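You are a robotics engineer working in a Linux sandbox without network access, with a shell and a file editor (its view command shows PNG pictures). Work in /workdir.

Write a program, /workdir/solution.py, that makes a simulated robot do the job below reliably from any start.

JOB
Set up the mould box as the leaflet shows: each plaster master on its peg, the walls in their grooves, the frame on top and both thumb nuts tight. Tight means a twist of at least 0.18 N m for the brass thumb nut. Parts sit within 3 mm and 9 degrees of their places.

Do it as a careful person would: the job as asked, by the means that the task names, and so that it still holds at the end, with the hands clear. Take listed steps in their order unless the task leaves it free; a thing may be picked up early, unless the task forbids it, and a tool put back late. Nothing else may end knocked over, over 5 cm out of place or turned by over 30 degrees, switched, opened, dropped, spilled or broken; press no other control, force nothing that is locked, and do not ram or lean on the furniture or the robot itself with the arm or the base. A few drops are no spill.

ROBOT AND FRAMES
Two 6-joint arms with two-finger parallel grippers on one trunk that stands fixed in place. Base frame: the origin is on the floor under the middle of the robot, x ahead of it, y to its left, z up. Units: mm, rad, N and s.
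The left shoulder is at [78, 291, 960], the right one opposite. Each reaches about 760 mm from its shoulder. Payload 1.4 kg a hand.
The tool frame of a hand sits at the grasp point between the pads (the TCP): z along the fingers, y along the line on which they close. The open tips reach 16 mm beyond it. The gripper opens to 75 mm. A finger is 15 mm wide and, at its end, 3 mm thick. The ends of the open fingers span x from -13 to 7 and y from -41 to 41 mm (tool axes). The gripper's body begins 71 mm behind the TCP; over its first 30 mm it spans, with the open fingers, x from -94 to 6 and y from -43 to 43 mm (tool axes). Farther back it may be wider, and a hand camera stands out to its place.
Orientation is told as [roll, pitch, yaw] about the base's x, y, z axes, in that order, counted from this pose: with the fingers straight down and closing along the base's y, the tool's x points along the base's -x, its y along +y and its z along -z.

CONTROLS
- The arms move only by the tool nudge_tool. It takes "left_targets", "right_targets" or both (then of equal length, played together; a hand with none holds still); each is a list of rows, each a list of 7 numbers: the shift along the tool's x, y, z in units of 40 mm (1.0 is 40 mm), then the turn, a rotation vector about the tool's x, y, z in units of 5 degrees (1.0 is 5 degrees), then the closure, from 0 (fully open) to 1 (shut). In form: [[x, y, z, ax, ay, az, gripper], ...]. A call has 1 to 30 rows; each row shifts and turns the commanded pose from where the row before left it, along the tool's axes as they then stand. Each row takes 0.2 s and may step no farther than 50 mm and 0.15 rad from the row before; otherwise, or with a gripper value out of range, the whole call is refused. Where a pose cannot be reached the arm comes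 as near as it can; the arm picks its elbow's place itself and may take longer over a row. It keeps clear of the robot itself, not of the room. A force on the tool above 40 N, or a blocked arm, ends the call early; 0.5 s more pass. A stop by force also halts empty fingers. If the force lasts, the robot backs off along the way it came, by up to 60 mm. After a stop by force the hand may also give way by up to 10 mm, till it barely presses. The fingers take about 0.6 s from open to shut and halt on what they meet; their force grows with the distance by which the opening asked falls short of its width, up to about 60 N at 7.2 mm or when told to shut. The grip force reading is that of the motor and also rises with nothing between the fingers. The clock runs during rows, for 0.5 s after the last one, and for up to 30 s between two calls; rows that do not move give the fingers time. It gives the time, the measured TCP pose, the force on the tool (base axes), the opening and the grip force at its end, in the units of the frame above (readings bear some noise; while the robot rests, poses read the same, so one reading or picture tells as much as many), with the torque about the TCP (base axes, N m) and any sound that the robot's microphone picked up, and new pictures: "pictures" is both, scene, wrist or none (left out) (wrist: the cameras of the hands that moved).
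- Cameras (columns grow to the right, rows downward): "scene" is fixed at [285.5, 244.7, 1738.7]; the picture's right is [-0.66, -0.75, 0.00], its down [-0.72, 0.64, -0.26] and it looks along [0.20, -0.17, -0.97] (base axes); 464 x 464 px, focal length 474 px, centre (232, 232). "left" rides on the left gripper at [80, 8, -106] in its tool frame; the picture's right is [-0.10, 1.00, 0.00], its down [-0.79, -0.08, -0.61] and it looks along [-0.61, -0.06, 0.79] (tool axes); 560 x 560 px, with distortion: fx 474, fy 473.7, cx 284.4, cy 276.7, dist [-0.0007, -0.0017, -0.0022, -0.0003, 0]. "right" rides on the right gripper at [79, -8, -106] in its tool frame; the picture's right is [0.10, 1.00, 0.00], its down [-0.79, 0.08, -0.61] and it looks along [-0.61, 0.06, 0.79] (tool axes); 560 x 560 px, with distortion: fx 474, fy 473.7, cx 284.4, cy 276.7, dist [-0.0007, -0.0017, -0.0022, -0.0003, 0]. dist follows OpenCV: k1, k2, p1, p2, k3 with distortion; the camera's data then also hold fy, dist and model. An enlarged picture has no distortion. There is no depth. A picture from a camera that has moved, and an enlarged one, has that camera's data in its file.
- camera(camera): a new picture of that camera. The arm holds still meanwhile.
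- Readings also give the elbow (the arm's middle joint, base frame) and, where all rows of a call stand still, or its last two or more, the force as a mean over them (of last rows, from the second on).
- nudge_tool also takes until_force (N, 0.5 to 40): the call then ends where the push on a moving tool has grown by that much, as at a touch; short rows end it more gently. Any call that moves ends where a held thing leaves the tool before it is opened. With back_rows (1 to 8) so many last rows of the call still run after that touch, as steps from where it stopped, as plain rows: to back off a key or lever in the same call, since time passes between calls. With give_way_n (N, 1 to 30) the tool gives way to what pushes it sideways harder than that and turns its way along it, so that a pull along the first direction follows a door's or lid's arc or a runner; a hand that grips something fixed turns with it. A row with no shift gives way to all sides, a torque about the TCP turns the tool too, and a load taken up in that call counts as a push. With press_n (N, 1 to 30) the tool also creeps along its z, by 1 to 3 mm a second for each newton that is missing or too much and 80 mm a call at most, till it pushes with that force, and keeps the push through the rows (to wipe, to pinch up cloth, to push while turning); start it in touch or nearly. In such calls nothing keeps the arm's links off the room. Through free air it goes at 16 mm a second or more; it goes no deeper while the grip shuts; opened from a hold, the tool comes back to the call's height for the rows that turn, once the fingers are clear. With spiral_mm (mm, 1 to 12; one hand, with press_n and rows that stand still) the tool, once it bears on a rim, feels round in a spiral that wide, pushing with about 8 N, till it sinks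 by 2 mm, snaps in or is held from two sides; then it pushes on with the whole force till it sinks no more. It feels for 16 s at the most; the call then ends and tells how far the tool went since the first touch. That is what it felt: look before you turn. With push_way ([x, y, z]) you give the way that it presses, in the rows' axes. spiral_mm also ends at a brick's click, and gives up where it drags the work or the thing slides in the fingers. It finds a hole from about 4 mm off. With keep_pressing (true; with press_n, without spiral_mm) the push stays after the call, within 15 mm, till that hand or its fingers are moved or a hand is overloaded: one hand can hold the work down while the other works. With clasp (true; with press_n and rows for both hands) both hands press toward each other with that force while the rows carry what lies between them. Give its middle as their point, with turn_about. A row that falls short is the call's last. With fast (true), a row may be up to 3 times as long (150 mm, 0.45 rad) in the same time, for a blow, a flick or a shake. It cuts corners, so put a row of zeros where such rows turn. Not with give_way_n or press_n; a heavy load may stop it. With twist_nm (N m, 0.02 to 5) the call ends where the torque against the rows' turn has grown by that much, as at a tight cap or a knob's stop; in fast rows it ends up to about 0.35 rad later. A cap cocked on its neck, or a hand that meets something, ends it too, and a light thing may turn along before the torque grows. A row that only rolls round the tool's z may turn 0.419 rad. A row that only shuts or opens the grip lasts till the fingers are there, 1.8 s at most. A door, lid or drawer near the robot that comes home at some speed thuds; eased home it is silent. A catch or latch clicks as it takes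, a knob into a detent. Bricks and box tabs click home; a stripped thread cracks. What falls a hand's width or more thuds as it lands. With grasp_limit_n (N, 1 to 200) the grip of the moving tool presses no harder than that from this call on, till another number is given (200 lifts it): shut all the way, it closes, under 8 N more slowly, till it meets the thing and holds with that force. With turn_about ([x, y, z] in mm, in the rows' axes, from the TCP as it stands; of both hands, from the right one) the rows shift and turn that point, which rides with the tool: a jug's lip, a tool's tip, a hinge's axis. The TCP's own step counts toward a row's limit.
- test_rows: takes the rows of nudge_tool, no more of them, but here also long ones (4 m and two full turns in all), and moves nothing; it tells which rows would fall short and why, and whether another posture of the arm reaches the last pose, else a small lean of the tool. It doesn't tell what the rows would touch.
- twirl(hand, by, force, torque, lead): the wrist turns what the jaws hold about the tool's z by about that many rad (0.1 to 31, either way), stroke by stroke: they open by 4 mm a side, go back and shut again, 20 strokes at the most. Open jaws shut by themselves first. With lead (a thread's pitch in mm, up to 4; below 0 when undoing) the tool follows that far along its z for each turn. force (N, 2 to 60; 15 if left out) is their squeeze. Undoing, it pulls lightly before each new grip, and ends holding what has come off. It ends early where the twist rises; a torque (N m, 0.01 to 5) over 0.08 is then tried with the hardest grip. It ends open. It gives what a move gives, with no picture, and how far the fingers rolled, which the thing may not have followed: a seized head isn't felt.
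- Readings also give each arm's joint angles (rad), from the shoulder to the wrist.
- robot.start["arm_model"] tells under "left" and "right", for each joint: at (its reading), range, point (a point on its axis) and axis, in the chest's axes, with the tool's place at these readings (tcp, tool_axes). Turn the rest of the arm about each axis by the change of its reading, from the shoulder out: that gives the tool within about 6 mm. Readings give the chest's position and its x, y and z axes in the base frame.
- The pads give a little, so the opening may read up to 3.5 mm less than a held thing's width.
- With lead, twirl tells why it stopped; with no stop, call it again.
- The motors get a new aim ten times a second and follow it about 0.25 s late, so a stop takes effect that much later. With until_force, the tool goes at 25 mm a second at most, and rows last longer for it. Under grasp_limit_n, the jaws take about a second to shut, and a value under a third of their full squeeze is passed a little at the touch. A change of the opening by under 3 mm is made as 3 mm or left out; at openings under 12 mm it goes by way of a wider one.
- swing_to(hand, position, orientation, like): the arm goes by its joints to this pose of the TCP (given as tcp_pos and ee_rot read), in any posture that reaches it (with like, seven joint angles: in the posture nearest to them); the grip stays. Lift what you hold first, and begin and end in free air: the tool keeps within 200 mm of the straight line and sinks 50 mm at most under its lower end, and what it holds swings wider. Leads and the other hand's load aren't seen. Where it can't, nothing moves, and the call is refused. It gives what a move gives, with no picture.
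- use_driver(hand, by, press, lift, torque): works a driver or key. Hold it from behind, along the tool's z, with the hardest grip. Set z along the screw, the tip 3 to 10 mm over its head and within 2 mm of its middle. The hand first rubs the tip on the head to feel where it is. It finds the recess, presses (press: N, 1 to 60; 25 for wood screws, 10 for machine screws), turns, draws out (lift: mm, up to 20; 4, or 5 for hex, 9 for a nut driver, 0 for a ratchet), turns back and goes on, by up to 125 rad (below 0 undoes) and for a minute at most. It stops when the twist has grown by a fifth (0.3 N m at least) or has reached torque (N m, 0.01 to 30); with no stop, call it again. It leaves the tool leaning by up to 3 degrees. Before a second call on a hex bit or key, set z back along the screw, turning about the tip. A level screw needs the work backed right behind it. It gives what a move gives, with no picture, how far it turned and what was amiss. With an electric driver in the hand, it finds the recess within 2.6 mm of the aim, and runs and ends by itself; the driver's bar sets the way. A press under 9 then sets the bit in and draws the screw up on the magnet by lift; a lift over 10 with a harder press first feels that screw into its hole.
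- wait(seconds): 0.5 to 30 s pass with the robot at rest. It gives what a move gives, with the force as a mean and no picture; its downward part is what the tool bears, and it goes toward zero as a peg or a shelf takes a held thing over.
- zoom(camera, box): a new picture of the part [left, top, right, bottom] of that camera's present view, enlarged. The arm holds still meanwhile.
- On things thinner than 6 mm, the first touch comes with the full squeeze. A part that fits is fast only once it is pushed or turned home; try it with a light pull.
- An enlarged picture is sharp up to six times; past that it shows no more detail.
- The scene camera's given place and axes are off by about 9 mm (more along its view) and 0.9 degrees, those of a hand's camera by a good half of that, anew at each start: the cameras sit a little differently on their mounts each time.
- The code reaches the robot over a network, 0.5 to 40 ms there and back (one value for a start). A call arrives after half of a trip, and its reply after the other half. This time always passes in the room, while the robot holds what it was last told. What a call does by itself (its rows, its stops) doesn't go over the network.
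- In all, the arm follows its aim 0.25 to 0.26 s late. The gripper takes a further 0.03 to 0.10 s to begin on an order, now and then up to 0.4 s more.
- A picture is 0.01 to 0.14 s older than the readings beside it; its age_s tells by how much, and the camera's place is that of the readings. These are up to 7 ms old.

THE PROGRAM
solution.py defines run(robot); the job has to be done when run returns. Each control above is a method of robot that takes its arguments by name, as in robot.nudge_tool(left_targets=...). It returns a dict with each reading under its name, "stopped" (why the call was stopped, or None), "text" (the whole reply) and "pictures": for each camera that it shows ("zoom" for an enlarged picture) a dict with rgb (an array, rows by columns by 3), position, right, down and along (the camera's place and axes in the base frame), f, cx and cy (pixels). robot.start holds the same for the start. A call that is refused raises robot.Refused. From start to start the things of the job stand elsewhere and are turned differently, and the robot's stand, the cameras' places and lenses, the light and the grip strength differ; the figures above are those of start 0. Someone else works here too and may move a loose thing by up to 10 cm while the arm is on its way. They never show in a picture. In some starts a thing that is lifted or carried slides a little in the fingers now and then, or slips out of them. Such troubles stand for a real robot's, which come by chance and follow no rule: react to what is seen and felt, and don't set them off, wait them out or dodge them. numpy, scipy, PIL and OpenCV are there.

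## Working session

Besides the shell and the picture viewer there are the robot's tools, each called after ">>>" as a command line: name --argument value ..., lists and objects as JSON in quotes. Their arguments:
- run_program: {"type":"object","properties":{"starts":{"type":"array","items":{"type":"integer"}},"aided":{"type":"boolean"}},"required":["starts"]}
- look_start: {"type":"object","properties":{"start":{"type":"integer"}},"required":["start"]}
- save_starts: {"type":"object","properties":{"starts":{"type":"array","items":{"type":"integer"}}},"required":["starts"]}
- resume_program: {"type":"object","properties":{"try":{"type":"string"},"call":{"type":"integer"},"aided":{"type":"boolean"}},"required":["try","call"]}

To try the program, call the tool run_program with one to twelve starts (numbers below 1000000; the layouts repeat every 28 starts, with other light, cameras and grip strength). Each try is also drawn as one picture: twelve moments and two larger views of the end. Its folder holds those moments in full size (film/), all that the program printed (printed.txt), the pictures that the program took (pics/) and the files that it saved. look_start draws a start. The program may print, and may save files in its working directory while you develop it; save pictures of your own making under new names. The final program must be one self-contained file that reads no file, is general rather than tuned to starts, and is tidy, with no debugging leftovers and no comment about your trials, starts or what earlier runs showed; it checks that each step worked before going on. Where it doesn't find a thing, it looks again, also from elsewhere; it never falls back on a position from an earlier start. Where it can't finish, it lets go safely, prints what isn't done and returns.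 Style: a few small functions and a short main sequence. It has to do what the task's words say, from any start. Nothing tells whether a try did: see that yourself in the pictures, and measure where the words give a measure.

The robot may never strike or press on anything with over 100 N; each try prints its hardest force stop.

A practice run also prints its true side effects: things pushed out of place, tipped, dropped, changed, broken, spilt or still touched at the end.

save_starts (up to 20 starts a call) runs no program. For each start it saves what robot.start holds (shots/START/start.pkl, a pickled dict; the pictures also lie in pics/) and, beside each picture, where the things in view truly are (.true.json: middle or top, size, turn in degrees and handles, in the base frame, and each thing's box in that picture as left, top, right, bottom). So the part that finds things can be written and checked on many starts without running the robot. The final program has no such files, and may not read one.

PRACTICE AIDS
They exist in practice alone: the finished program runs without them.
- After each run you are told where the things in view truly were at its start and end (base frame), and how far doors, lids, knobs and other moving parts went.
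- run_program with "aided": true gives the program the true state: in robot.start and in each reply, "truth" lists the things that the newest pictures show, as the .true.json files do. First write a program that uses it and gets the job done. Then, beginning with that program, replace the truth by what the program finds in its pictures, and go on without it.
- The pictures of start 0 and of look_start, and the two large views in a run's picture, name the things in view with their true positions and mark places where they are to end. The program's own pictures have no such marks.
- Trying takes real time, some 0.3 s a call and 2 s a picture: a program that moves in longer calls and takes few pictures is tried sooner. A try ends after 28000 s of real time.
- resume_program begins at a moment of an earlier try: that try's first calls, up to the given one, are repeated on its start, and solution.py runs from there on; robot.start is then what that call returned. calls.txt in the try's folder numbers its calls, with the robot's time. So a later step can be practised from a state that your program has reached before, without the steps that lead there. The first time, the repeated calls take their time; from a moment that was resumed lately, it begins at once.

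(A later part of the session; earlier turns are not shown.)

```bash
cd /workdir; cat src/h_znuts.py src/i_main.py src/dbg.py; cat dev/build.sh dev/e15.py dev/k.sh dev/f.sh; cat /tmp/mc1.txt | tail -30
```

```text
# ---------------------------------------------------------------- the thumb nuts

FREE_TURNS, MOST_TURNS, SNUG, TIGHT, ROUND_NUT = 5.0, 8.0, 0.13, 0.26, 50.0


def on_nut(nut, yaw, dz=0.0):
    return flat(*nut.T[:2, 3], yaw, nut.T[2, 3] + dz) @ SEATING_GRIPS[NUT][0].T


def widest_stroke(bench, arm, nut):
    """The yaws at which an arm's widest clockwise stroke on a nut begins and ends."""
    points = bench.points(nut)

    def free(yaw):
        return min(arm.slack(on_nut(nut, yaw, dz)) for dz in (-30, 15)) > 3 and clearance(points, on_nut(nut, yaw, 3), ROUND_NUT) > 6

    run = max((list(run) for ok, run in itertools.groupby(np.arange(3.4, -3.4, -0.1), free) if ok), key=len, default=[0])
    return run[0], run[-1]


def round_nut(arm, nut, start, end, dz=0.0):
    return np.array([arm.towards(on_nut(nut, yaw, dz)) for yaw in np.linspace(start, end, int(abs(end - start) / 0.125) + 2)])


def take_nut(bench, arm, nut, yaw):
    """Shuts the fingers on a nut that they stand round; where the nut has moved, so has the plate."""
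    view = arm.look()
    sight(bench, view, bench.plate, 3)
    local, was = nut.local, nut.T
    seek(bench, view, nut)
    bench.plate.put(pose(gap(was, nut.T)[:3]) @ bench.plate.T)
    nut.local = local
    nutline(bench, arm, nut, nut.seat, "nut")  #dbg
    arm.settle(on_nut(nut, yaw), PAD, (1.0, 1.3, 0.03), 4)
    arm.grip(0, grasp_limit_n=55)
    expect(abs(arm.width - 26.5) < 3, "the fingers missed a thumb nut", Lost)


def stroke(arm, nut, yaw, last, twist):
    """Turns a nut toward the last yaw or till it takes a twist, pressing the plate to the table; returns the yaw reached."""
    depth, felt = 0.0, [0.0, 0.0 if nut.turns < FREE_TURNS - 1 else 0.1]
    while yaw > last + 0.01 and nut.twist < twist:
        press, step = (24, 0.15) if max(felt[-2:]) > 0.08 else (12, 0.6)
        while arm.push[2] < press - 5 and depth < 2.2 * press:
            depth += min(press - arm.push[2], 15)
            arm.grind(round_nut(arm, nut, yaw, yaw, -depth))
        step = min(step, yaw - last)
        arm.grind(round_nut(arm, nut, yaw, yaw - step, -depth))
        yaw, nut.turns = yaw - step, nut.turns + step / (2 * np.pi)
        if nut.turns < FREE_TURNS - 1:
            arm.idle_twists.append(arm.push[5])
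        felt.append(arm.push[5] - np.median(arm.idle_twists))
        nut.twist = min(felt[-2:]) if len(felt) > 3 else 0.0
    note("  NUT turns", nut.turns, "depth", depth, "F", arm.push[:3], "idle", np.median(arm.idle_twists), (np.array(felt[2:]) * 100).astype(int))  #dbg
    arm.ease()
    arm.grip(ROUND_NUT)
    nut.local = raised(nut.seat, -min(nut.turns, THREAD))
    return yaw


def screw(bench, nut, turns, twist):
    """Screws a nut down, stroke by stroke, till it has made so many turns or takes a twist."""
    strokes = {arm: widest_stroke(bench, arm, nut) for arm in bench.arms}
    arm = max(strokes, key=lambda a: np.ptp(strokes[a]))
    first, last = strokes[arm]
    note("NUT", arm.name, first, last)  #dbg
    expect(first > last, "a thumb nut is out of reach")
    come_over(bench, arm, on_nut(nut, first))
    seek(bench, arm.look(), bench.plate)
    arm.closure = 1 - ROUND_NUT / JAW
    arm.go(on_nut(nut, first, 18))
    arm.go(on_nut(nut, first), 6)
    while True:
        take_nut(bench, arm, nut, first)
        yaw = stroke(arm, nut, first, max(last, first - 2 * np.pi * (turns - nut.turns)), twist)
        if nut.twist >= twist or nut.turns > turns - 0.02:
            return arm.go(raised(arm.tool, 40), 14)
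        arm.follow(round_nut(arm, nut, yaw, first)[1:])


def tighten(bench):
    """Runs both nuts down before either is drawn tight, since one alone would lever the frame up."""
    a, b = bench.all_of(NUT)
    for nut, turns, twist in ((a, FREE_TURNS, SNUG), (b, MOST_TURNS, SNUG), (a, MOST_TURNS, TIGHT), (b, MOST_TURNS, TIGHT)):
        if nut.twist < twist and nut.turns < turns - 0.02:
            screw(bench, nut, turns, twist)
            checkpoint(bench, "screwed")  #dbg
        if turns == MOST_TURNS and nut.twist < twist:
            nut.turns = FREE_TURNS
            raise Trouble("a thumb nut does not draw tight")


# ---------------------------------------------------------------- the job

MOST_TROUBLES = 12


def relay(bench, plan):
    expect(plan.arm, "a part is out of reach", Lost)
    pick(bench, plan)
    put_down(bench, plan)


def drag(bench, body, planner, plate=None):
    """Takes the small things out of a body's way and slides it."""
    plan, in_the_way = planner()
    for _ in range(6):
        if in_the_way:
            thing = min(in_the_way, key=lambda t: t.T[0, 3])
            seat = next(seat for shape, seat in bench.open_seats() if shape is thing.shape)
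            goal = (plan.goal if body is bench.plate else bench.plate.T) @ seat
            relay(bench, relay_plan(bench, thing, goal, [(body.shape, T) for T in slides(body.T, plan.goal)]))
            plan, in_the_way = planner()
    expect(plan.arm and not in_the_way, f"the {body.name} can't be moved")
    slide(bench, plan, body)


def slide_holder(bench, distance):
    before = bench.holder.T
    drag(bench, bench.holder, lambda: holder_plan(bench, distance))
    bench.pulled -= (inv(before) @ bench.holder.T)[1, 3]


def bring_plate(bench):
    """Slides the plate to where the hands reach it well, unless it stands there."""
    for _ in range(3):
        cost = seating_cost(bench, bench.plate.T, MARGIN / 2)
        if cost < bench.station_cost + 3 or cost < station_plan(bench)[0].cost + 0.5:
            bench.station_cost = min(cost, HOPELESS / 2)
            return
        drag(bench, bench.plate, lambda: station_plan(bench))


def fetch(bench, shape, seat):
    """Brings a part of this shape within reach of one grip from its seat, and returns that plan."""
    parts = [t for t in bench.loose() if t.shape is shape and t.T[0, 3] > 0]
    expect(parts, "a part can't be found", Lost)
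    if shape is SHORT_WALL and len(parts) == 1 and parts[0].base is bench.holder and bench.pulled > 15:
        slide_holder(bench, bench.pulled)
    if shape is SHORT_WALL and bench.pulled > 15:
        parts = [max(parts, key=lambda t: t.T[0, 3])]
    for _ in range(3):
        plan = cheapest(direct_plan(bench, t, bench.plate.T @ seat) for t in parts)
        if plan.cost < (5 if shape in SMALL_SHAPES else HOPELESS if shape is FRAME else 10):
            break
        detour = relay_plan(bench, plan.thing, bench.plate.T @ seat)
        if holder_too_far(bench) > 25 and (plan.thing.base is bench.holder or plan.cost > HOPELESS and not detour.arm):
            slide_holder(bench, -holder_too_far(bench))
        elif plan.cost > HOPELESS or shape in SMALL_SHAPES and detour.cost < plan.cost:
            relay(bench, detour)
        else:
            break
    plan = cheapest(direct_plan(bench, t, bench.plate.T @ seat) for t in parts)
    expect(plan.cost < HOPELESS, f"the {plan.thing.name} is out of reach")
    return plan


def clear_hand(bench, arm, keep_load):
    """Lifts a hand out of whatever it was doing; a load that it may not keep is stood on the table."""
    thing = bench.load(arm)
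    if thing and arm.width < thing.width - 3:
        thing.put(NOWHERE)
    if not bench.load(arm) and arm.width < JAW - 2:
        arm.ease()
        arm.grip(min(arm.width + 12, JAW))
    arm.go(raised(arm.tool, max(TABLE + 130 - arm.tool[2, 3], 0)), 14)
    if bench.load(arm) and not keep_load:
        goal = bench.plate.T @ next(seat for shape, seat in bench.open_seats() if shape is thing.shape)
        plan = relay_plan(bench, thing, goal, picks=[held_plan(bench, arm, goal)._replace(cost=0)])
        if thing is bench.frame:
            plan = cheapest([plan, held_plan(bench, arm, raised(bench.rest.T, REST_TOP))])
        expect(plan.arm, f"there is no room to stand the {thing.name}")
        put_down(bench, plan)


def fill_seat(bench, shape, seat):
    """Seats the part that a hand still holds, or else fetches one."""
    for arm in filter(bench.load, bench.arms):
        plan = held_plan(bench, arm, bench.plate.T @ seat)
        if plan.thing.shape is shape and plan.cost < HOPELESS:
            return seat_part(bench, plan, seat)
        clear_hand(bench, arm, False)
    if not any(t.shape is LONG_WALL for t in bench.riders(bench.plate)):
        bring_plate(bench)
    plan = fetch(bench, shape, seat)
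    pick(bench, plan)
    checkpoint(bench, "picked " + plan.thing.name)  #dbg
    seat_part(bench, plan, seat)


def assemble(bench):
    """Fills the seats in the leaflet's order and tightens the nuts."""
    while bench.open_seats():
        fill_seat(bench, *bench.open_seats()[0])
        checkpoint(bench, "seated")  #dbg
    tighten(bench)


def work(bench, lost=True):
    """Assembles the box, beginning with a look round, and looks round again whenever a thing is lost."""
    failed_at = []
    while len(failed_at) < MOST_TROUBLES:
        try:
            for arm in bench.arms if failed_at else ():
                clear_hand(bench, arm, failed_at.count(failed_at[-1]) % 2)
            if lost:
                bench.survey()
                checkpoint(bench, "survey")  #dbg
            if bench.frame.seat is None and not any(map(bench.load, bench.arms)):
                keep_upright(bench, None)
            return assemble(bench)
        except (Trouble, bench.left.robot.Refused) as trouble:
            note("TROUBLE", str(trouble))  #dbg
            checkpoint(bench, "trouble")  #dbg
            print(f"Trying again: {trouble}.")
            failed_at.append(len(bench.open_seats()))
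            for arm in bench.arms:
                arm.failed.append(arm.sent_to)
            lost = isinstance(trouble, Lost) or failed_at.count(failed_at[-1]) > 1


def finish(bench):
    """Takes the hands away and tells what isn't done."""
    for arm in bench.arms:
        with contextlib.suppress(Trouble, arm.robot.Refused):
            clear_hand(bench, arm, False)
            bench.park(arm)
    undone = [f"the {t.name} is not in its place" for t in bench.loose() if any(t.shape is shape for shape, _ in SEATS)]
    undone += ["a thumb nut is not tight" for nut in bench.all_of(NUT) if nut.twist < TIGHT]
    print("Not done: " + "; ".join(undone) + "." if undone else "The mould box is set up.")


def run(robot):
    robot = Spy(robot)  #dbg
    bench = Bench(robot)
    work(bench)
    finish(bench)
    note("END", robot.t)  #dbg
import pickle, time
np.set_printoptions(precision=1, suppress=True, linewidth=220)
_LOG = open("log.txt", "w")
_V = []
_MOVES = []
_ROBOT = []
def note(*a):
    f = lambda x: round(float(x), 2) if isinstance(x, (float, np.floating)) else "(" + ",".join("%g" % (round(float(v), 1) + 0) for v in x) + ")" if isinstance(x, np.ndarray) and x.ndim == 1 else x
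    print("%d" % _ROBOT[0].calls if _ROBOT else "", *map(f, a), file=_LOG, flush=True)
def keep_view(arm, view, before, found):
    n = len(_V); _V.append(1); view.n = n
    cv2.imwrite(f"v{n:03d}.png", view.rgb[:, :, ::-1])
    pickle.dump(dict(K=view.K, dist=view.dist, T=view.T, name=arm.name, q=arm.q, width=arm.width, tool=arm.tool, mount=arm.mount, told=arm.told,
                     found=found is not None, truth=_ROBOT[0].truth if _ROBOT else None), open(f"v{n:03d}.pkl", "wb"))
    g = gap(before, view.T)
    if view.f < 500: note(" VIEW", n, "" if found else "NOGRID", gap(before @ inv(arm.mount), arm.tool)[:3])
class Spy:
    def __init__(s, robot):
        s.robot, s.calls, s.t, s.start, s.Refused = robot, 0, robot.start["t"], robot.start, robot.Refused
        s.truth = robot.start.get("truth"); _ROBOT[:] = [s]
    def __getattr__(s, name):
        def call(**k):
            r = getattr(s.robot, name)(**k); s.calls += 1; s.t = r.get("t", s.t)
            if r.get("truth") and r.get("pictures"): s.truth = r["truth"]
            odd = [l for l in r["text"].split("\n") if not l.startswith(("left_", "right_", "t:", "chest", "head pan", "truth", "stops so far")) and "joints allow" not in l]
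            if name not in ("camera", "zoom") and (odd or r.get("stopped")): note("TEXT", name, odd)
            return r
        return call
def truly(name, k=0):
    t = [t for t in _ROBOT[0].truth or [] if name in t["name"]]
    return t[k] if len(t) > k else None

import os, sys
def save(b, name):
    shapes = {id(v): k for k, v in globals().items() if isinstance(v, Shape)}
    ref = lambda o: None if o is None else o.name if isinstance(o, Arm) else b.things.index(o)
    st = dict(arms=[{k: v for k, v in a.__dict__.items() if k != "robot"} for a in b.arms],
              things=[(t.name, shapes[id(t.shape)], t.local, ref(t.base), {k: v for k, v in t.__dict__.items() if k not in ("name", "shape", "local", "base")}) for t in b.things],
              rest={k: v for k, v in b.__dict__.items() if isinstance(v, (np.ndarray, float))}, named={k: b.things.index(v) for k, v in b.__dict__.items() if isinstance(v, Thing)}, calls=_ROBOT[0].calls)
    pickle.dump(st, open(f"ck_{_ROBOT[0].calls}.pkl", "wb")); note("CHECKPOINT", name); pickle.dump(_MOVES, open("moves.pkl", "wb"))
def restore(robot, path):
    st = pickle.load(open(path, "rb")); b = Bench.__new__(Bench); b.arms = []
    for d in st["arms"]:
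        a = Arm.__new__(Arm); a.failed = []; a.sent_to = np.eye(4); a.lead, a.kick, a.idle_twists = 0.8 * STICTION, STICTION.copy(), [0.12]; a.__dict__.update(d); a.robot = robot; b.arms.append(a)
    b.arms = b.left, b.right = tuple(b.arms); b.pulled = 0.0; b.surveys = 1; b.__dict__.update(st["rest"])
    b.things = [Thing(n, globals()[s], T) for n, s, T, _, _ in st["things"]]
    for t, (*_, r, extra) in zip(b.things, st["things"]):
        t.base = None if r is None else getattr(b, r) if isinstance(r, str) else b.things[r]; t.__dict__.update(extra)
        if t.seat is not None: t.seat = next(s for sh, s in SEATS if sh is t.shape and np.allclose(s[:2], t.seat[:2]))
    for k, i in st["named"].items(): setattr(b, k, b.things[i])
    if robot: robot.calls = st["calls"]
    return b
def show(view, items, solids=()):
    pickle.dump([([k for k, v in globals().items() if v is sh][0], T, visible_edges(sh, T, view, solids)) for sh, T in items], open(f"o{view.n:03d}_{len(os.listdir('.'))}.pkl", "wb"))
def versus(thing):
    key = {"plate": "plate", "long wall": "long mould", "short wall": "short mould", "column": "column", "frame": "clamping"}.get(thing.name, thing.name)
    c = [t for t in _ROBOT[0].truth or [] if key in t["name"] and "centre" in t]
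    if not c: return "-"
    mid = at(thing.T, [0, 0, thing.shape.size[2] / 2]) - [-12.3, 15.3, 0]
    t = min(c, key=lambda t: norm(mid - t["centre"]))
    return "T[%.1f,%.1f,%.1f y%.0f t%s]" % (*(mid - t["centre"]), np.degrees(wrap(yaw_of(thing.T) - np.radians(t.get("yaw", 0)), thing.shape.period)), t.get("tilt"))
def here(): return os.getcwd().split("start")[-1].split("_")[0]
def checkpoint(b,name): save(b,name)
def nutline(b,arm,thing,turned,tag):
    if not _ROBOT[0].truth: return
    t=min([t for t in _ROBOT[0].truth if 'nut' in t['name']],key=lambda t:norm(np.subtract(t['centre'],at(b.plate.T@turned,[0,0,7]))));p=truly('plate')
    note(tag,'nut',t['centre'],t['yaw'],'tilt',t['tilt'],t['foot_top_z'],'plate',p and (p['centre'][:2],p['yaw']),'tool',gap(b.plate.T@turned,arm.tool)[:3],'q5',arm.q[5],'F',arm.push[:3],'Mz %.2f'%arm.push[5],'t',_ROBOT[0].t)
#!/bin/bash
# build.sh [experiment file] : dev build with logging;  build.sh final : the clean program
cd /workdir
if [ "$1" = final ]; then cat src/[a-z]_*.py | grep -v '#dbg$' > solution.py
else cat src/[a-z]_*.py src/dbg.py $1 > solution.py; fi
python3 -m py_compile solution.py && rm -rf __pycache__
MOST_TROUBLES=4
#!/bin/bash
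# k.sh run [from to] : key lines, or all lines between two calls
d=$(ls -d /workdir/runs/$1* | head -1)
if [ -z "$2" ]; then grep -E "GRASP|TRY|SITS|STRAIGHT|TROUBLE|TEXT|STOP|SLID|stuck|unseen|slid;|NOGRID|NUT|RECOVER" $d/log.txt | grep -v "head pan" | cut -c1-${W:-150}
else awk -v a=$2 -v b=$3 '$1>=a && $1<=b' $d/log.txt | grep -v -E "${X:-pulse|CHECK|head pan}" | cut -c1-${W:-150}; fi
#!/bin/bash
# f.sh run k : the log from the last GRASP before the k-th TROUBLE up to it
d=$(ls -d /workdir/runs/$1 | head -1)
n=$(grep -n TROUBLE $d/log.txt | sed -n ${2}p | cut -d: -f1); m=$(head -$n $d/log.txt | grep -n -E "GRASP|STRAIGHTEN" | tail -1 | cut -d: -f1)
sed -n "${m},${n}p" $d/log.txt | grep -v -E "${X:-CHECK}" | tail -${N:-40} | cut -c1-${W:-130}
40 tn(406,-65,78) 55s DRAG p l(400,120,-20); wb>r; c>l; fs>r; DRAG h l109; DRAG h l109; tn>r; N 4.2 4.1
41 tn(565,138,40) 32s DRAG p l(340,60,-100); c>l l0.95 c17; fs>l; DRAG h l86; DRAG h l86; N 4.2 4.1
42 tn(234,99,-17) 40s wb>r; DRAG p l(340,60,-109); ds>l; DRAG h l142; DRAG h l142; N 4.1 4.1
43 fs(292,189,174) 69s tn>l; tn>r; wb>l; DRAG p l(340,40,-142); c>l; N 4.1 4.1
44 wb(415,158,79) 58s c>l; tn>l; wb>l; DRAG p l(340,100,-42); N 4.2 4.1
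45 fs(204,-78,-48) 88s c>l; ds>r; DRAG p r(320,40,64); fs>r; N 4.2 4.1
46 tn(409,-163,90) 61s ds>r; c>l; tn>r; DRAG p r(340,0,26); f:R13 LEAN0.6; N 4.1 4.1
47 tn(366,-126,130) 42s tn>l; wb>l; DRAG p l(320,0,44); N 4.0 4.1
48 c(281,-71,-157) 44s ds>l; fs>l; DRAG p l(340,60,128); wb>l; N 4.1 4.1
49 c(414,276,120) 38s tn>l; DRAG p l(340,140,159); ds>l; N 4.1 4.1
50 tn(419,6,-145) 44s fs>l c21; wb>l; DRAG p l(420,160,-95); ds>l; f:L15 LEAN0.6; tn>l l0.72; N 4.1 4.1
51 tn(417,-184,145) 51s c>l; ds>r; DRAG p l(340,0,31); N 4.1 4.1
52 fs(248,191,-1) 56s fs>l; DRAG p l(360,160,-52); wb>l; TROUBLE a part is out of reach
53 wb(420,383,26) 75s DRAG p l(400,100,-128); c>l; fs>l l0.8; DRAG h l73; DRAG h l73; f:R12 LEAN0.3; tn>r; N 4.1 4.1
54 ds(249,9,-157) 17s DRAG p l(360,120,154); N 4.1 4.2
55 tn(390,70,-120) 64s c>r; tn>r; fs>r; wb>l; DRAG p l(340,60,127); N 4.1 4.2
56 tn(399,47,-125) 41s tn>l; DRAG p l(360,80,1); tn>r; N 4.1 4.1
57 tn(201,-24,-125) 34s DRAG p l(420,140,76); f:L12 LEAN0.3; tn>r; N 4.1 4.1
58 ds(672,321,3) 61s fs>l; c>l; tn>l; DRAG p l(400,120,-93); wb>l l0.8 c10; DRAG h l87; TROUBLE a part is out of reach
59 fs(176,174,-35) 20s ds>l; fs>r; N 4.1 4.1
60 ds(255,1,107) 53s tn>l; DRAG p l(340,80,-40); ds>l; N 4.2 4.1
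61 c(288,-221,130) 44s DRAG p l(320,40,125); N 4.2 4.1
62 fs(420,-335,-109) 58s c>l; tn>l; DRAG p l(400,20,-54); ds>l; DRAG h l112; wb>l l0.87 c8; DRAG h l112; N 4.1 4.2
63 fs(399,-144,60) 44s tn>r; tn>l; c>r; DRAG p l(400,40,-63); DRAG h l167; DRAG h l142; N 4.1 4.1
64 tn(269,-202,84) 59s ds>l; tn>l; c>l; DRAG p l(400,100,62); DRAG h l91; DRAG h l91; f:R13 LEAN0.45; tn>r; N 4.1 4.1
65 wb(557,465,125) 40s fs>l; DRAG p l(340,20,-59); DRAG h l91; DRAG h l91; N 4.1 4.1
66 tn(334,-63,134) 46s DRAG p l(340,160,162); c>l; fs>r; N 4.0 4.2
67 c(372,332,105) 40s DRAG p l(420,100,-121); wb>l; ds>l; fs>l l0.8; f:R14 LEAN0.6; N 4.1 4.1
68 c(595,53,33) 43s DRAG p l(400,80,54); wb>r; c>l; DRAG h l127; DRAG h l120; f:R13 LEAN0.45; tn>r; N 4.1 4.1
69 fs(669,140,-14) 39s DRAG p l(340,120,-39); ds>l; c>l l0.91 c11; fs>l l0.72; DRAG h l97; DRAG h l97; N 4.2 4.1
```

```bash
cd /workdir; ls runs | tail -20; ls runs/037_start55 | grep -v -E "^(o|v)[0-9]" | head -30; dev/k.sh 037_start55 | tail -42
```

```text
035_start53
035_start54
035_start55
035_start56
036_start52
037_start53
037_start55
037_start57
037_start58
037_start59
037_start60
037_start61
037_start62
037_start63
037_start64
038_start53
039_start53
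040_start53
041_start53
042_start53
calls.txt
ck_137.pkl
ck_197.pkl
ck_249.pkl
ck_289.pkl
ck_359.pkl
ck_375.pkl
ck_392.pkl
ck_423.pkl
ck_439.pkl
ck_450.pkl
ck_464.pkl
ck_478.pkl
ck_496.pkl
ck_509.pkl
ck_524.pkl
ck_535.pkl
ck_552.pkl
ck_562.pkl
ck_62.pkl
ck_629.pkl
ck_667.pkl
film
film.png
log.txt
moves.pkl
pics
printed.txt
solution.py
387   TRY 0 wall block (-0.2,0.8,1.9) (0.2,0.2,0) depth 4.03 F (-0.1,0.6,-1.3)
392   SITS wall block True (-0.3,-0.2,-0.2) (-0.2,0,0.2) T[1.2,-1.2,0.3 y0 t0]
392 GRASP double step left cost 4.47 at (327,284) lean 0.0 to (328,372)
412 GRASP double step left cost 3.11 at (325,370.9) lean 0.0 to (389.1,113.6)
434   TRY 0 double step (0.4,0.6,0.5) (0.1,0.2,0.1) depth 5.43 F (-2.2,1.3,3.4)
439   SITS double step True (0.4,0,0) (0,0,0) T[1.5,-0.2,-0.0 y-0 t0]
439 GRASP column left cost 1.4 at (325.8,-45.8) lean 0.0 to (421.3,102.1)
454  load SLID column (0,0,-10) (0,0,0) ncc 0.26 0.03 T[1.0,-0.1,-9.9 y13 t0]
459   TRY 0 column (-0.7,0.1,0.9) (0,0,0.1) depth 5.12 F (-3.1,1.8,0.3)
464   SITS column True (0.1,0.3,-0.2) (0,0.1,0) T[0.2,-0.9,-0.2 y14 t0]
464 GRASP floor square left cost 3.44 at (324.5,196.2) lean 0.0 to (406.4,52.2)
491   TRY 0 floor square (0.8,0.5,-0.6) (0.1,0.2,0.3) depth 6.57 F (-1,0.1,3.3)
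496   SITS floor square True (-0.5,0.3,0) (-0.2,0,0.2) T[0.3,-0.4,-0.0 y-0 t0]
496 GRASP long wall left cost 1.1 at (485.4,284.7) lean 0.0 to (359.3,92.1)
519   TRY 0 long wall (0.2,-0.1,0) (0,-0.1,0) depth 5.91 F (0.2,0.4,1)
524   SITS long wall True (-0.1,0,0) (0.3,-0.2,0) T[0.7,-0.2,-0.0 y-0 t0]
524   SITS long wall True (-0.1,0,0) (0.3,-0.2,0) T[0.7,-0.2,-0.0 y-0 t0]
524 GRASP long wall left cost 0.92 at (525.5,297.2) lean 0.0 to (435.2,74.4)
547   TRY 0 long wall (-1.2,0,1.9) (0.2,0.5,-0.1) depth 3.43 F (-1.6,0.2,0.3)
552   SITS long wall True (0.1,0,-0.1) (-0.3,0.2,0.1) T[0.6,-0.1,-0.1 y-0 t0]
552   SITS long wall True (0.1,0,-0.1) (-0.3,0.2,0.1) T[0.6,-0.1,-0.1 y-0 t0]
552   SITS long wall True (-0.1,0,-0.1) (0.3,-0.2,0) T[0.6,-0.2,-0.1 y-0 t0]
552 GRASP short wall left cost 5.24 at (405.2,259.1) lean 0.0 to (383.7,25.9)
574   TRY 0 short wall (-5.3,0.3,35.1) (0,1.2,0.1) depth 8.08 F (-2.3,1.8,1)
579   stuck at 2.82 (2.5,-0.8,2.4)
585   stuck at 2.69 (2.5,-0.3,2.4)
591   SITS short wall True (-1.4,0,3.1) (-0.1,0.3,-0.1) T[1.2,-0.9,-0.9 y-0 t1]
591   SITS long wall True (0.2,0,0.1) (-12.3,0,0) T[0.9,-0.3,-0.4 y-0 t13]
591 STRAIGHTEN long wall 0.19
605   SITS long wall False (0,0,0) (0,0,0) T[0.4,0.1,0.0 y-0 t1]
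605 STRAIGHTEN long wall 0.19
617   SITS long wall True (0,-0.1,0) (-12.1,0.1,0.1) T[0.7,-0.0,-0.5 y-0 t13]
617 STRAIGHTEN long wall 0.19
629   SITS long wall True (0,-0.1,0.1) (-12.1,0.1,0.1) T[0.7,0.0,-0.4 y-0 t13]
629 TROUBLE a long wall will not stand upright
633 STRAIGHTEN long wall 0.76
644   SITS long wall True (0.4,0.1,0.6) (-11.7,-0.1,0) T[0.6,-0.3,0.1 y-0 t13]
644 STRAIGHTEN long wall 0.76
655   SITS long wall True (0.4,0.1,0.6) (-11.7,-0.1,-0.1) T[0.6,-0.3,0.1 y-0 t13]
655 STRAIGHTEN long wall 0.76
667   SITS long wall True (0.3,0.1,0.5) (-11.7,-0.1,-0.1) T[1.5,-0.2,0.1 y-0 t13]
667 TROUBLE a long wall will not stand upright
```

View /workdir/start0/pics/000_scene.png

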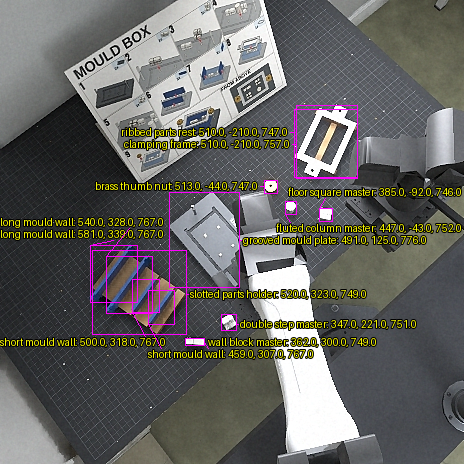

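```bash
cd /workdir; X="CHECK|head pan" W=160 dev/k.sh 037_start55 566 606; cat dev/o.py; ls runs/037_start55/film
```

```text
566  go (-0.3,0.3,-1.2) (0,-4,2,-2,-1,1)
567  VIEW 156  (-0.2,-0.2,0.1)
567  slid? (0,0,0.1) (0,0,0.1) s 0.78 0.78
567  load short wall (0,0,0.1) (0,0,0.1) s 0.78 T[1.1,-1.0,-1.1 y0 t0]
567  sight plate (-0.1,0,0) (0,0,0) s 0.85 T[0.4,-0.1,0.0 y-0 t0]
568  pulse (-0.3,0.6,-5.4) (0,11,0,-4,0,-4) (0,2,-1,-4,0,0)
569  pulse (-0.8,1,0.8) (0,0,0,4,1,0) (0,0,0,-4,2,0)
570  pulse (-1.3,0.1,0.8) (0,0,0,3,-3,0) (1,0,-1,3,0,1)
571  pulse (0.8,0.1,0.4) (0,0,0,-2,2,0) (0,0,0,0,0,0)
571   before (0.4,0.2,47.2) (0.3,0,-0.1)
572  go (-1.1,0.8,-2.5) (1,-3,-4,1,3,0)
572   landed (1.6,-0.5,41.1) (0,-0.4,-0.1) 2.65
574  VIEW 157  (0.1,0.3,0.2)
574  slid? (0.2,0,-0.2) (0,0,0) s 0.8 0.8
574  load short wall (0.2,0,-0.2) (0,0,0) s 0.8 T[1.3,-1.2,-0.9 y-0 t1]
574  plate hidden
574  sight plate (0,0,0) (0,0,0) s 0.95 T[0.4,-0.1,0.0 y-0 t0]
574   TRY 0 short wall (-5.3,0.3,35.1) (0,1.2,0.1) depth 8.08 F (-2.3,1.8,1)
575  go (0.2,-0.6,1.8) (0,4,-1,1,3,2)
576  VIEW 158  (0,0.2,-0.4)
576  slid? (1.4,-0.3,-1.3) (-0.1,-0.9,0.1) s 0.82 0.83
576  load short wall (0.1,0,0) (0,-0.2,0) s 0.82 T[0.9,-0.6,-1.6 y-0 t0]
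576  plate hidden
576  sight plate (0,0,0) (0,0,0) s 0.85 T[0.4,-0.1,0.0 y-0 t0]
577  pulse (0,-1.2,-1.9) (0,0,6,-10,-4,0) (0,-1,0,-3,1,0)
578  pulse (-1,0.9,-0.8) (0,0,0,4,0,-1) (0,0,0,-1,0,-1)
578   before (0.4,0.1,10.5) (0.1,-0.3,-0.1)
579  go (-1.7,1.1,-6.4) (0,-12,-4,4,3,0)
579   stuck at 2.82 (2.5,-0.8,2.4)
581  VIEW 159  (0.4,0.1,0.8)
581  slid? (0.1,0,0) (0,-0.1,0) s 0.88 0.88
581  load short wall (0.1,0,0) (0,-0.1,0) s 0.88 T[1.7,-0.6,-1.4 y-0 t0]
581  sight plate (0,0,0) (0,0,0) s 0.76 T[0.4,-0.1,0.0 y-0 t0]
581   down (2.1,-0.6,2.6) (-0.1,-0.6,-0.1) F (-0.8,1.4,5.3)
582  go (0.3,-0.1,2.2) (0,7,-4,1,0,-1)
583  VIEW 160  (-0.1,0.4,-0.8)
583  slid? (1.3,-0.3,-1.5) (-0.1,-0.7,0.1) s 0.85 0.88
583  load short wall (0,0,-0.2) (0.1,0.1,0) s 0.85 T[1.6,-0.9,-1.7 y-0 t1]
583  plate hidden
583  sight plate (0,0,0) (0,0,0) s 0.85 T[0.4,-0.1,0.0 y-0 t0]
584  pulse (0.5,-0.8,-0.8) (0,0,0,-3,-1,0) (0,0,0,0,1,0)
584   before (0.2,0,10.1) (0.2,0.2,-0.2)
585  go (-2,0.7,-6.4) (0,-7,-12,11,1,-1)
585   stuck at 2.69 (2.5,-0.3,2.4)
587  VIEW 161  (0.1,-0.4,0.7)
587  slid? (0.2,-0.1,0.1) (-0.1,-0.3,0) s 0.88 0.88
587  load short wall (0.2,-0.1,0.1) (-0.1,-0.3,0) s 0.88 T[1.9,-0.6,-1.6 y-0 t0]
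587  sight plate (0,0,0) (0,0,0) s 0.76 T[0.4,-0.1,0.0 y-0 t0]
587   down (2.3,-0.6,2.4) (-0.1,-0.7,-0.1) F (-0.7,-0.2,6.2)
589  grip 11.6 -> 12.2 0.2
590  go (1.5,-1.3,2.1) (0,0,10,-3,0,0)
591  VIEW 162  (-0.2,0.1,-0.6)
591  sight plate (0,0.1,0) (0,0,-0.1) s 0.97 T[0.4,-0.1,0.0 y-0 t0]
591 SEATED short wall
591  sight short wall (1.4,-0.3,3.1) (0,-0.3,-0.1) s 0.8 T[1.2,-0.9,-0.9 y-0 t1]
591   SITS short wall True (-1.4,0,3.1) (-0.1,0.3,-0.1) T[1.2,-0.9,-0.9 y-0 t1]
591  sight long wall (0,-0.2,0.1) (2.8,11.9,0) s 0.96 T[0.9,-0.3,-0.4 y-0 t13]
591   SITS long wall True (0.2,0,0.1) (-12.3,0,0) T[0.9,-0.3,-0.4 y-0 t13]
591 STRAIGHTEN long wall 0.19
593 left carry (435,73,855) h 833.25 room 11.64 miss (-0.4,-0.4,0.4)
594  VIEW 163  (0.1,-1.9,0.8)
594  sight plate (-7,1.8,0) (0,0,-0.1) s 0.72 T[-6.6,1.8,0.0 y-0 t0]
595  go (1,-0.6,1.3) (-1,0,3,-1,-2,-2)
596  VIEW 164  (-0.3,0.7,0.4)
596  sight plate (7.1,-1.7,0) (0,0,0) s 0.9 T[0.5,0.0,0.0 y-0 t0]
597  pulse (8.4,-3,-1.1) (0,13,-21,-12,4,4) (1,-1,8,-4,4,2)
598  pulse (1.9,-0.8,1.3) (0,0,0,-6,0,0) (-1,-1,1,-3,-1,0)
599  go (2.1,-0.9,1) (0,-1,7,0,0,-4)
600  pulse (2.1,-0.9,0) (0,0,0,-8,0,3) (0,0,0,2,0,1)
601  grip 0 -> 5.8 11.6
603  grip 20.3 -> 20.8 0.2
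604  go (1.6,-0.7,1.2) (0,-1,7,0,0,0)
605  VIEW 165  (0,-0.3,-0.3)
605  sight plate (0,0,0) (0,0,0.1) s 0.95 T[0.5,0.0,0.0 y-0 t0]
605  sight long wall (0,-0.1,-0.2) (0.1,0.1,-0.6) s 0.4 T[0.5,-0.1,-0.2 y-1 t1]
605   SITS long wall False (0,0,0) (0,0,0) T[0.4,0.1,0.0 y-0 t1]
605 STRAIGHTEN long wall 0.19
# o.py run cols size n[:k[:which]] ... : views with the fitted edges; k = enlargement round fit number which
exec(open('/workdir/dev/lib.py').read())
R=glob.glob('/workdir/runs/'+sys.argv[1])[0];S=int(sys.argv[3]);ims=[]
for a in sys.argv[4:]:
    n,k,w=(a.split(':')+['1','-1'][len(a.split(':'))-1:])[:3];n,k,w=int(n),float(k),int(w);v=load(R,n)
    it=[x for f in sorted(glob.glob(f'{R}/o{n:03d}_*.pkl'),key=lambda f:int(f.split('_')[-1][:-4])) for x in pickle.load(open(f,'rb'))]
    P=[v.project(at(T,globals()[s].edges[m[:len(globals()[s].edges)] if len(m)==len(globals()[s].edges) else slice(None),0])) for s,T,m in it]
    b=int(560/k);c=np.median(P[w],0) if P and len(P[w]) else np.array([280,200]);o=(c-b/2).astype(int).clip(0,560-b)
    im=cv2.resize(v.rgb[o[1]:o[1]+b,o[0]:o[0]+b,::-1],(S,S),interpolation=cv2.INTER_CUBIC if S>b else cv2.INTER_AREA)
    for j,p in enumerate(P):
        for q in (p-o+.5)*S/b-.5: cv2.circle(im,tuple((q*16).round().astype(int).tolist()),12,[(0,0,255),(0,255,0),(255,0,255),(0,255,255)][j%4],-1,cv2.LINE_AA,4)
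    cv2.putText(im,str(n),(4,16),0,.55,(0,255,255),1);ims.append(im)
tile(ims,int(sys.argv[2]))
00_0s.png
01_37s.png
02_63s.png
03_132s.png
04_176s.png
05_267s.png
06_334s.png
07_488s.png
08_605s.png
09_857s.png
10_1005s.png
11_1120s.png
```

```bash
cd /workdir; python3 dev/o.py 037_start55 3 420 157:1.5 161:1.5 162:1.5 163:1.3 165:1.5 166:1.3; X="CHECK|head pan|pulse" W=160 dev/k.sh 037_start55 606 620
```

```text
607 left carry (435,73,855) h 838.66 room 25.0 miss (1.7,0,1.5)
608  VIEW 166  (0.3,-0.3,0.3)
608  sight plate (0.1,0,0) (0,0,0) s 0.83 T[0.5,0.1,0.0 y-0 t0]
609  go (1.8,0.2,1.4) (1,0,4,0,-1,2)
611  VIEW 167  (-0.4,0.4,0.2)
611  sight plate (0,0.1,0) (0,0,0) s 0.97 T[0.5,0.1,0.0 y-0 t0]
612  go (1.5,-0.2,1.5) (1,0,4,-1,1,2)
613  grip 0 -> 5.8 13.8
615  grip 20.3 -> 20.8 0.1
616  go (-0.1,0.2,-0.4) (0,0,-2,2,0,0)
617  VIEW 168  (0.4,-0.1,-0.4)
617  sight plate (-0.2,-0.1,0) (0,0,0) s 0.92 T[0.3,0.0,0.0 y-0 t0]
617  sight long wall (-0.1,0,0) (2.9,11.7,0.1) s 0.88 T[0.7,-0.0,-0.5 y-0 t13]
617   SITS long wall True (0,-0.1,0) (-12.1,0.1,0.1) T[0.7,-0.0,-0.5 y-0 t13]
617 STRAIGHTEN long wall 0.19
619 left carry (435,73,855) h 839.54 room 25.0 miss (-0.8,0.5,-2.2)
620  VIEW 169  (0,-0.2,-0.1)
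620  sight plate (0.1,0,0) (0,0,0) s 0.94 T[0.5,0.0,0.0 y-0 t0]
```

View /workdir/v/a.png

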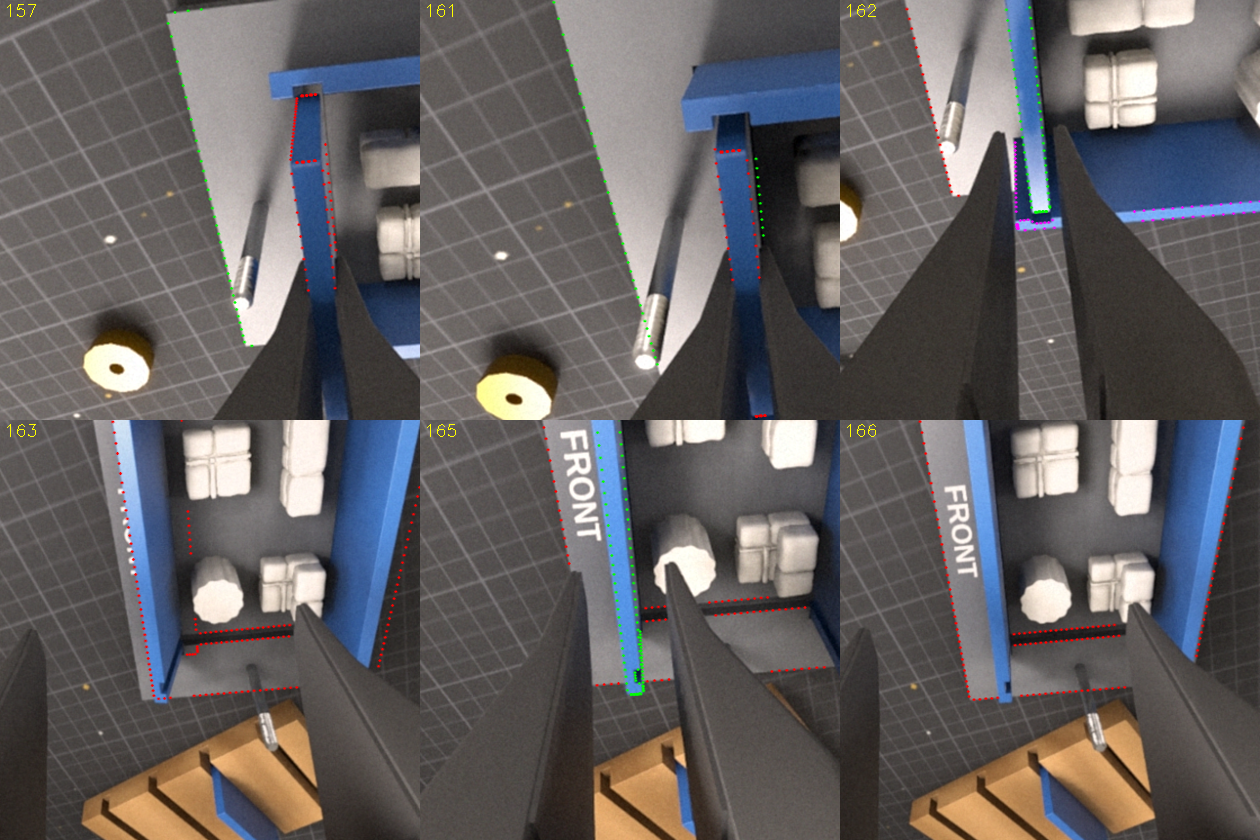

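```bash
cd /workdir; for d in runs/03[0-7]_*; do [ -f $d/log.txt ] && grep -E "(landed|TRY.*short|stuck|  down|SITS short|STRAIGHTEN|GRASP short|GRASP frame)" $d/log.txt | awk -v d=$d '/GRASP short/{on=1;printf "\n%s ", substr(d,6)} /GRASP frame/{on=0} on&&/landed/{printf "L%s/%s ",$3,$5} on&&/TRY/{printf "T%s ",$6} on&&/stuck/{printf "stuck%s ",$5} on&&/SITS/{printf "S%s ",$6} on&&/STRAI/{printf "STR "}'; done | grep -v "^$" | cut -c1-200 > /tmp/sw.txt; wc -l /tmp/sw.txt; grep -E "stuck|STR|T\(-?[3-9]|T.*T" /tmp/sw.txt
```

```text
203 /tmp/sw.txt
034_start40 L(-0.8,1.4,37)/6.87 T(-0.2,0.8,36.9) S(0.1,0,-0.1) STR S(0.6,0,-0.1) 
034_start40 L(0.2,0.7,40.9)/2.97 T(4.4,-5.6,33.3) stuck7.79 stuck6.08 S(0,0,0) STR 
034_start43 L(-0.3,-0.3,37.3)/6.54 T(0.3,-0.8,37.2) stuck2.85 stuck1.86 S(0.7,0,3.4) 
034_start45 L(3.1,-0.1,44)/-0.53 T(-4.9,-1.3,33.5) stuck6.59 stuck5.53 S(0,0,0.4) STR 
034_start46 L(-0.9,-0.3,37.5)/6.44 T(-0.7,-0.9,37.6) stuck3.44 S(0,0,0.1) STR S(0,0,0) 
034_start46 L(-0.7,0.1,37.8)/6.14 T(-0.1,0.3,37.4) S(0,0,-0.1) STR S(-0.4,0,0.4) S(0,0,-0.1) 
034_start47 L(-3.1,-0.1,42.3)/1.31 T(-4.3,-3.6,34.3) stuck6.87 stuck5.05 S(0,0,0) STR 
034_start47 L(0.4,-0.1,39)/4.84 T(-0.1,1.1,39.5) stuck6.84 stuck5.24 S(0,0,0) 
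034_start51 L(-1.5,1.7,46.5)/-2.82 T(-5.6,-0.3,46.8) L(-1.9,1.2,46)/-2.4 T(-1.9,0.7,45.8) L(-1.6,3.5,44.7)/-1.19 T(0.2,2.7,44) L(-0.7,-0.5,42.5)/1.49 T(-0.6,-1.6,42.8) L(-0.1,-0.4,42.6)/1.3 T(-0.7,-0.
034_start51 L(0.4,-2.2,43)/0.95 T(-0.1,-2.3,43.3) L(0.4,1.1,43.2)/0.8 T(-0.7,0.5,43.8) L(-0.5,3.5,43.4)/0.46 T(-0.9,3,43.8) L(-0.1,0.4,43.4)/0.42 T(-0.3,0.5,43) L(-0.9,-0.9,43.1)/0.8 T(-1.1,-1.8,43.3)
035_start43 L(-1.3,-0.3,35.9)/7.91 T(-1.4,-0.4,35.5) S(0,0,-0.1) STR 
035_start45 L(-0.1,-0.1,38.7)/5.31 T(0.4,0.2,38.4) S(0,0,0) STR 
035_start54 L(-0.4,0.8,36.8)/7.11 T(-1.3,0.4,37) S(0,0,-0.1) STR 
035_start56 L(0,-0.3,40.1)/3.85 T(-0.8,0.1,40.6) S(0,0,0) STR 
037_start55 L(1.6,-0.5,41.1)/2.65 T(-5.3,0.3,35.1) stuck(2.5,-0.8,2.4) stuck(2.5,-0.3,2.4) S(-1.4,0,3.1) STR STR STR STR STR STR 
037_start57 L(3.3,-1.6,42.6)/0.85 T(-0.5,-0.5,43.1) L(0.2,0.8,38.6)/5.29 T(0.6,0.9,39.7) S(0,0,-0.2) STR STR 
037_start57 L(-1.1,-0.6,39)/4.98 T(-0.3,0.7,38.8) S(0,0,-0.1) STR 
037_start58 L(0.4,0.2,0.9)/5.05 L(1.1,-0.5,4.4)/1.52 L(-0.2,-0.1,0.3)/5.72 L(0.5,0.2,0)/5.89 L(0.3,0.2,-0.6)/6.56 STR 
037_start58 L(-0.4,0.3,36.9)/7.01 T(0.3,0.2,36.8) S(0,0,-0.1) STR STR 
037_start58 L(1.3,-0.4,40.9)/2.86 T(-5,-0.7,34.1) S(0.1,0,-0.1) STR STR 
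037_start59 L(-1.3,0.2,42.4)/1.6 T(-12.7,-0.1,40.1) L(-3.2,-0.7,34.5)/9.19 T(-2.1,-0.8,34.1) stuck(3.6,-0.6,7.4) S(0,0,-0.1) STR STR STR 
037_start60 L(-0.5,0,37.6)/6.38 T(-1.3,-0.1,37.9) stuck(-0.4,-0.6,3.3) S(-0.1,0,0.1) 
037_start62 L(1.9,-0.2,41.1)/2.55 T(-5.4,-1.4,35) S(-0.1,0,-0.1) STR STR 
037_start62 L(0.9,-1,41.7)/2.11 T(-5,0,33.4) stuck(-0.5,0.4,2.6) S(-0.5,0,-0.8) 
037_start63 L(0,-0.1,40.2)/3.68 T(0.1,-0.9,40.3) S(0,0,-0.1) STR 
037_start64 L(-0.5,-0.5,-0.5)/6.24 STR 
```

```bash
cd /workdir; for s in 58 59 62 63; do for k in 1 2 3; do if [ $(grep -c TROUBLE runs/037_start$s/log.txt) -ge $k ]; then echo "== $s $k"; N=7 X="CHECK|pulse| go " dev/f.sh 037_start$s $k; fi; done; done
```

```text
== 58 1
403 STRAIGHTEN long wall 0.15
405 left carry (366,122,855) h 829.69 room 10.88 miss (1.1,0.3,-1)
406  VIEW 112  (-0.1,0.2,-0.8)
406  sight plate (0.1,13.2,0) (0,0,0) s 0.87 T[0.8,-0.5,0.0 y0 t0]
406 TROUBLE the long wall has moved
== 59 1
343 STRAIGHTEN long wall 0.15
345 right carry (270,-380,960) h 960.0 room 25.0 miss (-31.6,0,-1)
347 left carry (515,190,855) h 834.48 room 11.16 miss (3.2,-2,2.2)
348  VIEW 88  (-1.8,0.2,-0.2)
348  sight plate (2,-0.4,0) (0,0,0) s 0.56 T[49.8,1.4,0.0 y-0 t0]
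348 TROUBLE the plate is not where it was
== 62 1
310  VIEW 83  (0.3,-0.3,-0.1)
310  load floor square (0,0,0) (0,0,0) ncc 0.84 0.84 T[0.7,-0.9,0.4 y0 t0]
312 right carry (394,111,808) h 814.04 room 17.99 miss (2.3,-1.6,-2.7)
313  VIEW 84 NOGRID (0,0,0)
313  load floor square (0,0,0) (0,0,0) ncc 0.62 0.62 T[-0.3,-0.6,4.7 y0 t1]
313  sight plate (-2.3,-0.5,0) (0,0,0) s 0.39 T[-2.0,-2.0,0.0 y0 t0]
313 TROUBLE the plate is not where it was
== 63 1
62 GRASP thumb nut left cost 0.71 at (394.9,220.9) lean 0.0 to (376,260)
64 right carry (270,-380,960) h 960.0 room 25.0 miss (0.2,-1.3,-1.8)
66 left carry (394,220,816) h 816.0 room 25.0 miss (-0.9,-0.7,-2.5)
67  VIEW 20  (3.3,1.1,0.5)
67  sight thumb nut (-6,-8.9,0) (0,0,0.1) s 0.1 T[68.2,-61.3,0.5 y10 t0]
67 TROUBLE the thumb nut is not where it was
== 63 2
219  VIEW 61  (0.1,0,-0.3)
219  load column (0,0,0) (0,0,0) ncc 0.86 0.86 T[0.6,0.3,-0.7 y2 t1]
222 right carry (384,99,812) h 853.84 room 19.94 miss (2.1,-0.4,-1.9)
223  VIEW 62 NOGRID (0,0,0)
223  load column (0,0,-1) (0,0,0) ncc 0.61 0.59 T[-1.0,0.3,1.9 y2 t0]
223  sight plate (-1.7,-0.6,0) (0,0,-0.1) s 0.36 T[-1.2,-0.3,0.0 y-0 t0]
223 TROUBLE the plate is not where it was
```

```bash
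cd /workdir; python3 dev/o.py 037_start62 1 500 84; cp v/a.png v/b.png; python3 dev/o.py 037_start63 1 500 62; python3 -c "
import cv2,numpy as np
cv2.imwrite('v/a.png',np.hstack([cv2.imread('v/b.png'),cv2.imread('v/a.png')]))"; X="CHECK|pulse| go " dev/k.sh 037_start62 355 392 | grep -E "VIEW|sight|TRY|carry|SITS" | cut -c1-110
```

```text
355 right carry (340,-220,1020) h 989.21 room 25.0 miss (-0.4,0.2,-2)
356  VIEW 95  (-0.6,0,1.9)
358 right carry (340,-330,990) h 990.0 room 25.0 miss (0.5,0.4,0.3)
359  VIEW 96  (0.1,0,0.3)
361 right carry (420,-165,1020) h 990.03 room 25.0 miss (-0.1,1,-1)
362  VIEW 97  (-0.2,0,-1.1)
364 right carry (520,-165,990) h 990.0 room 25.0 miss (-0.6,-0.3,-3.1)
365  VIEW 98  (-0.5,-0.1,-0.3)
367 right carry (520,-385,990) h 990.0 room 25.0 miss (1.4,1.2,8.5)
368  VIEW 99  (-0.5,-0.8,0.4)
370 right carry (420,-385,990) h 981.83 room 25.0 miss (1.6,-1.1,1.6)
371  VIEW 100  (0.6,1.7,0.6)
373 right carry (260,-275,990) h 989.02 room 25.0 miss (0.6,0.2,-3.6)
374  VIEW 101  (0.6,-0.6,0)
376 right carry (280,-385,990) h 990.0 room 25.0 miss (2,0.6,0.7)
377  VIEW 102  (-0.6,-0.4,-0.8)
380 right carry (394,111,808) h 808.04 room 17.0 miss (0.9,-0.7,-4.3)
381  VIEW 103  (0.5,-1.4,-4.2)
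381  sight plate (-0.4,-0.3,0) (0,0,-0.1) s 0.94 T[-0.1,-1.7,0.0 y0 t0]
383  VIEW 104 NOGRID (0,0,0)
383  sight plate (-0.2,0.2,0) (0,0,0) s 0.93 T[-0.2,-1.5,0.0 y0 t0]
391  VIEW 105 NOGRID (0,0,0)
391  sight plate (-0.3,-1.4,0) (0,0,-0.1) s 0.82 T[-0.6,-2.9,0.0 y-0 t0]
391   TRY 0 floor square (-1.7,-3.5,5.4) (-0.6,0.7,0.1) depth 0.34 F (-7.9,-10.5,2.8)
```

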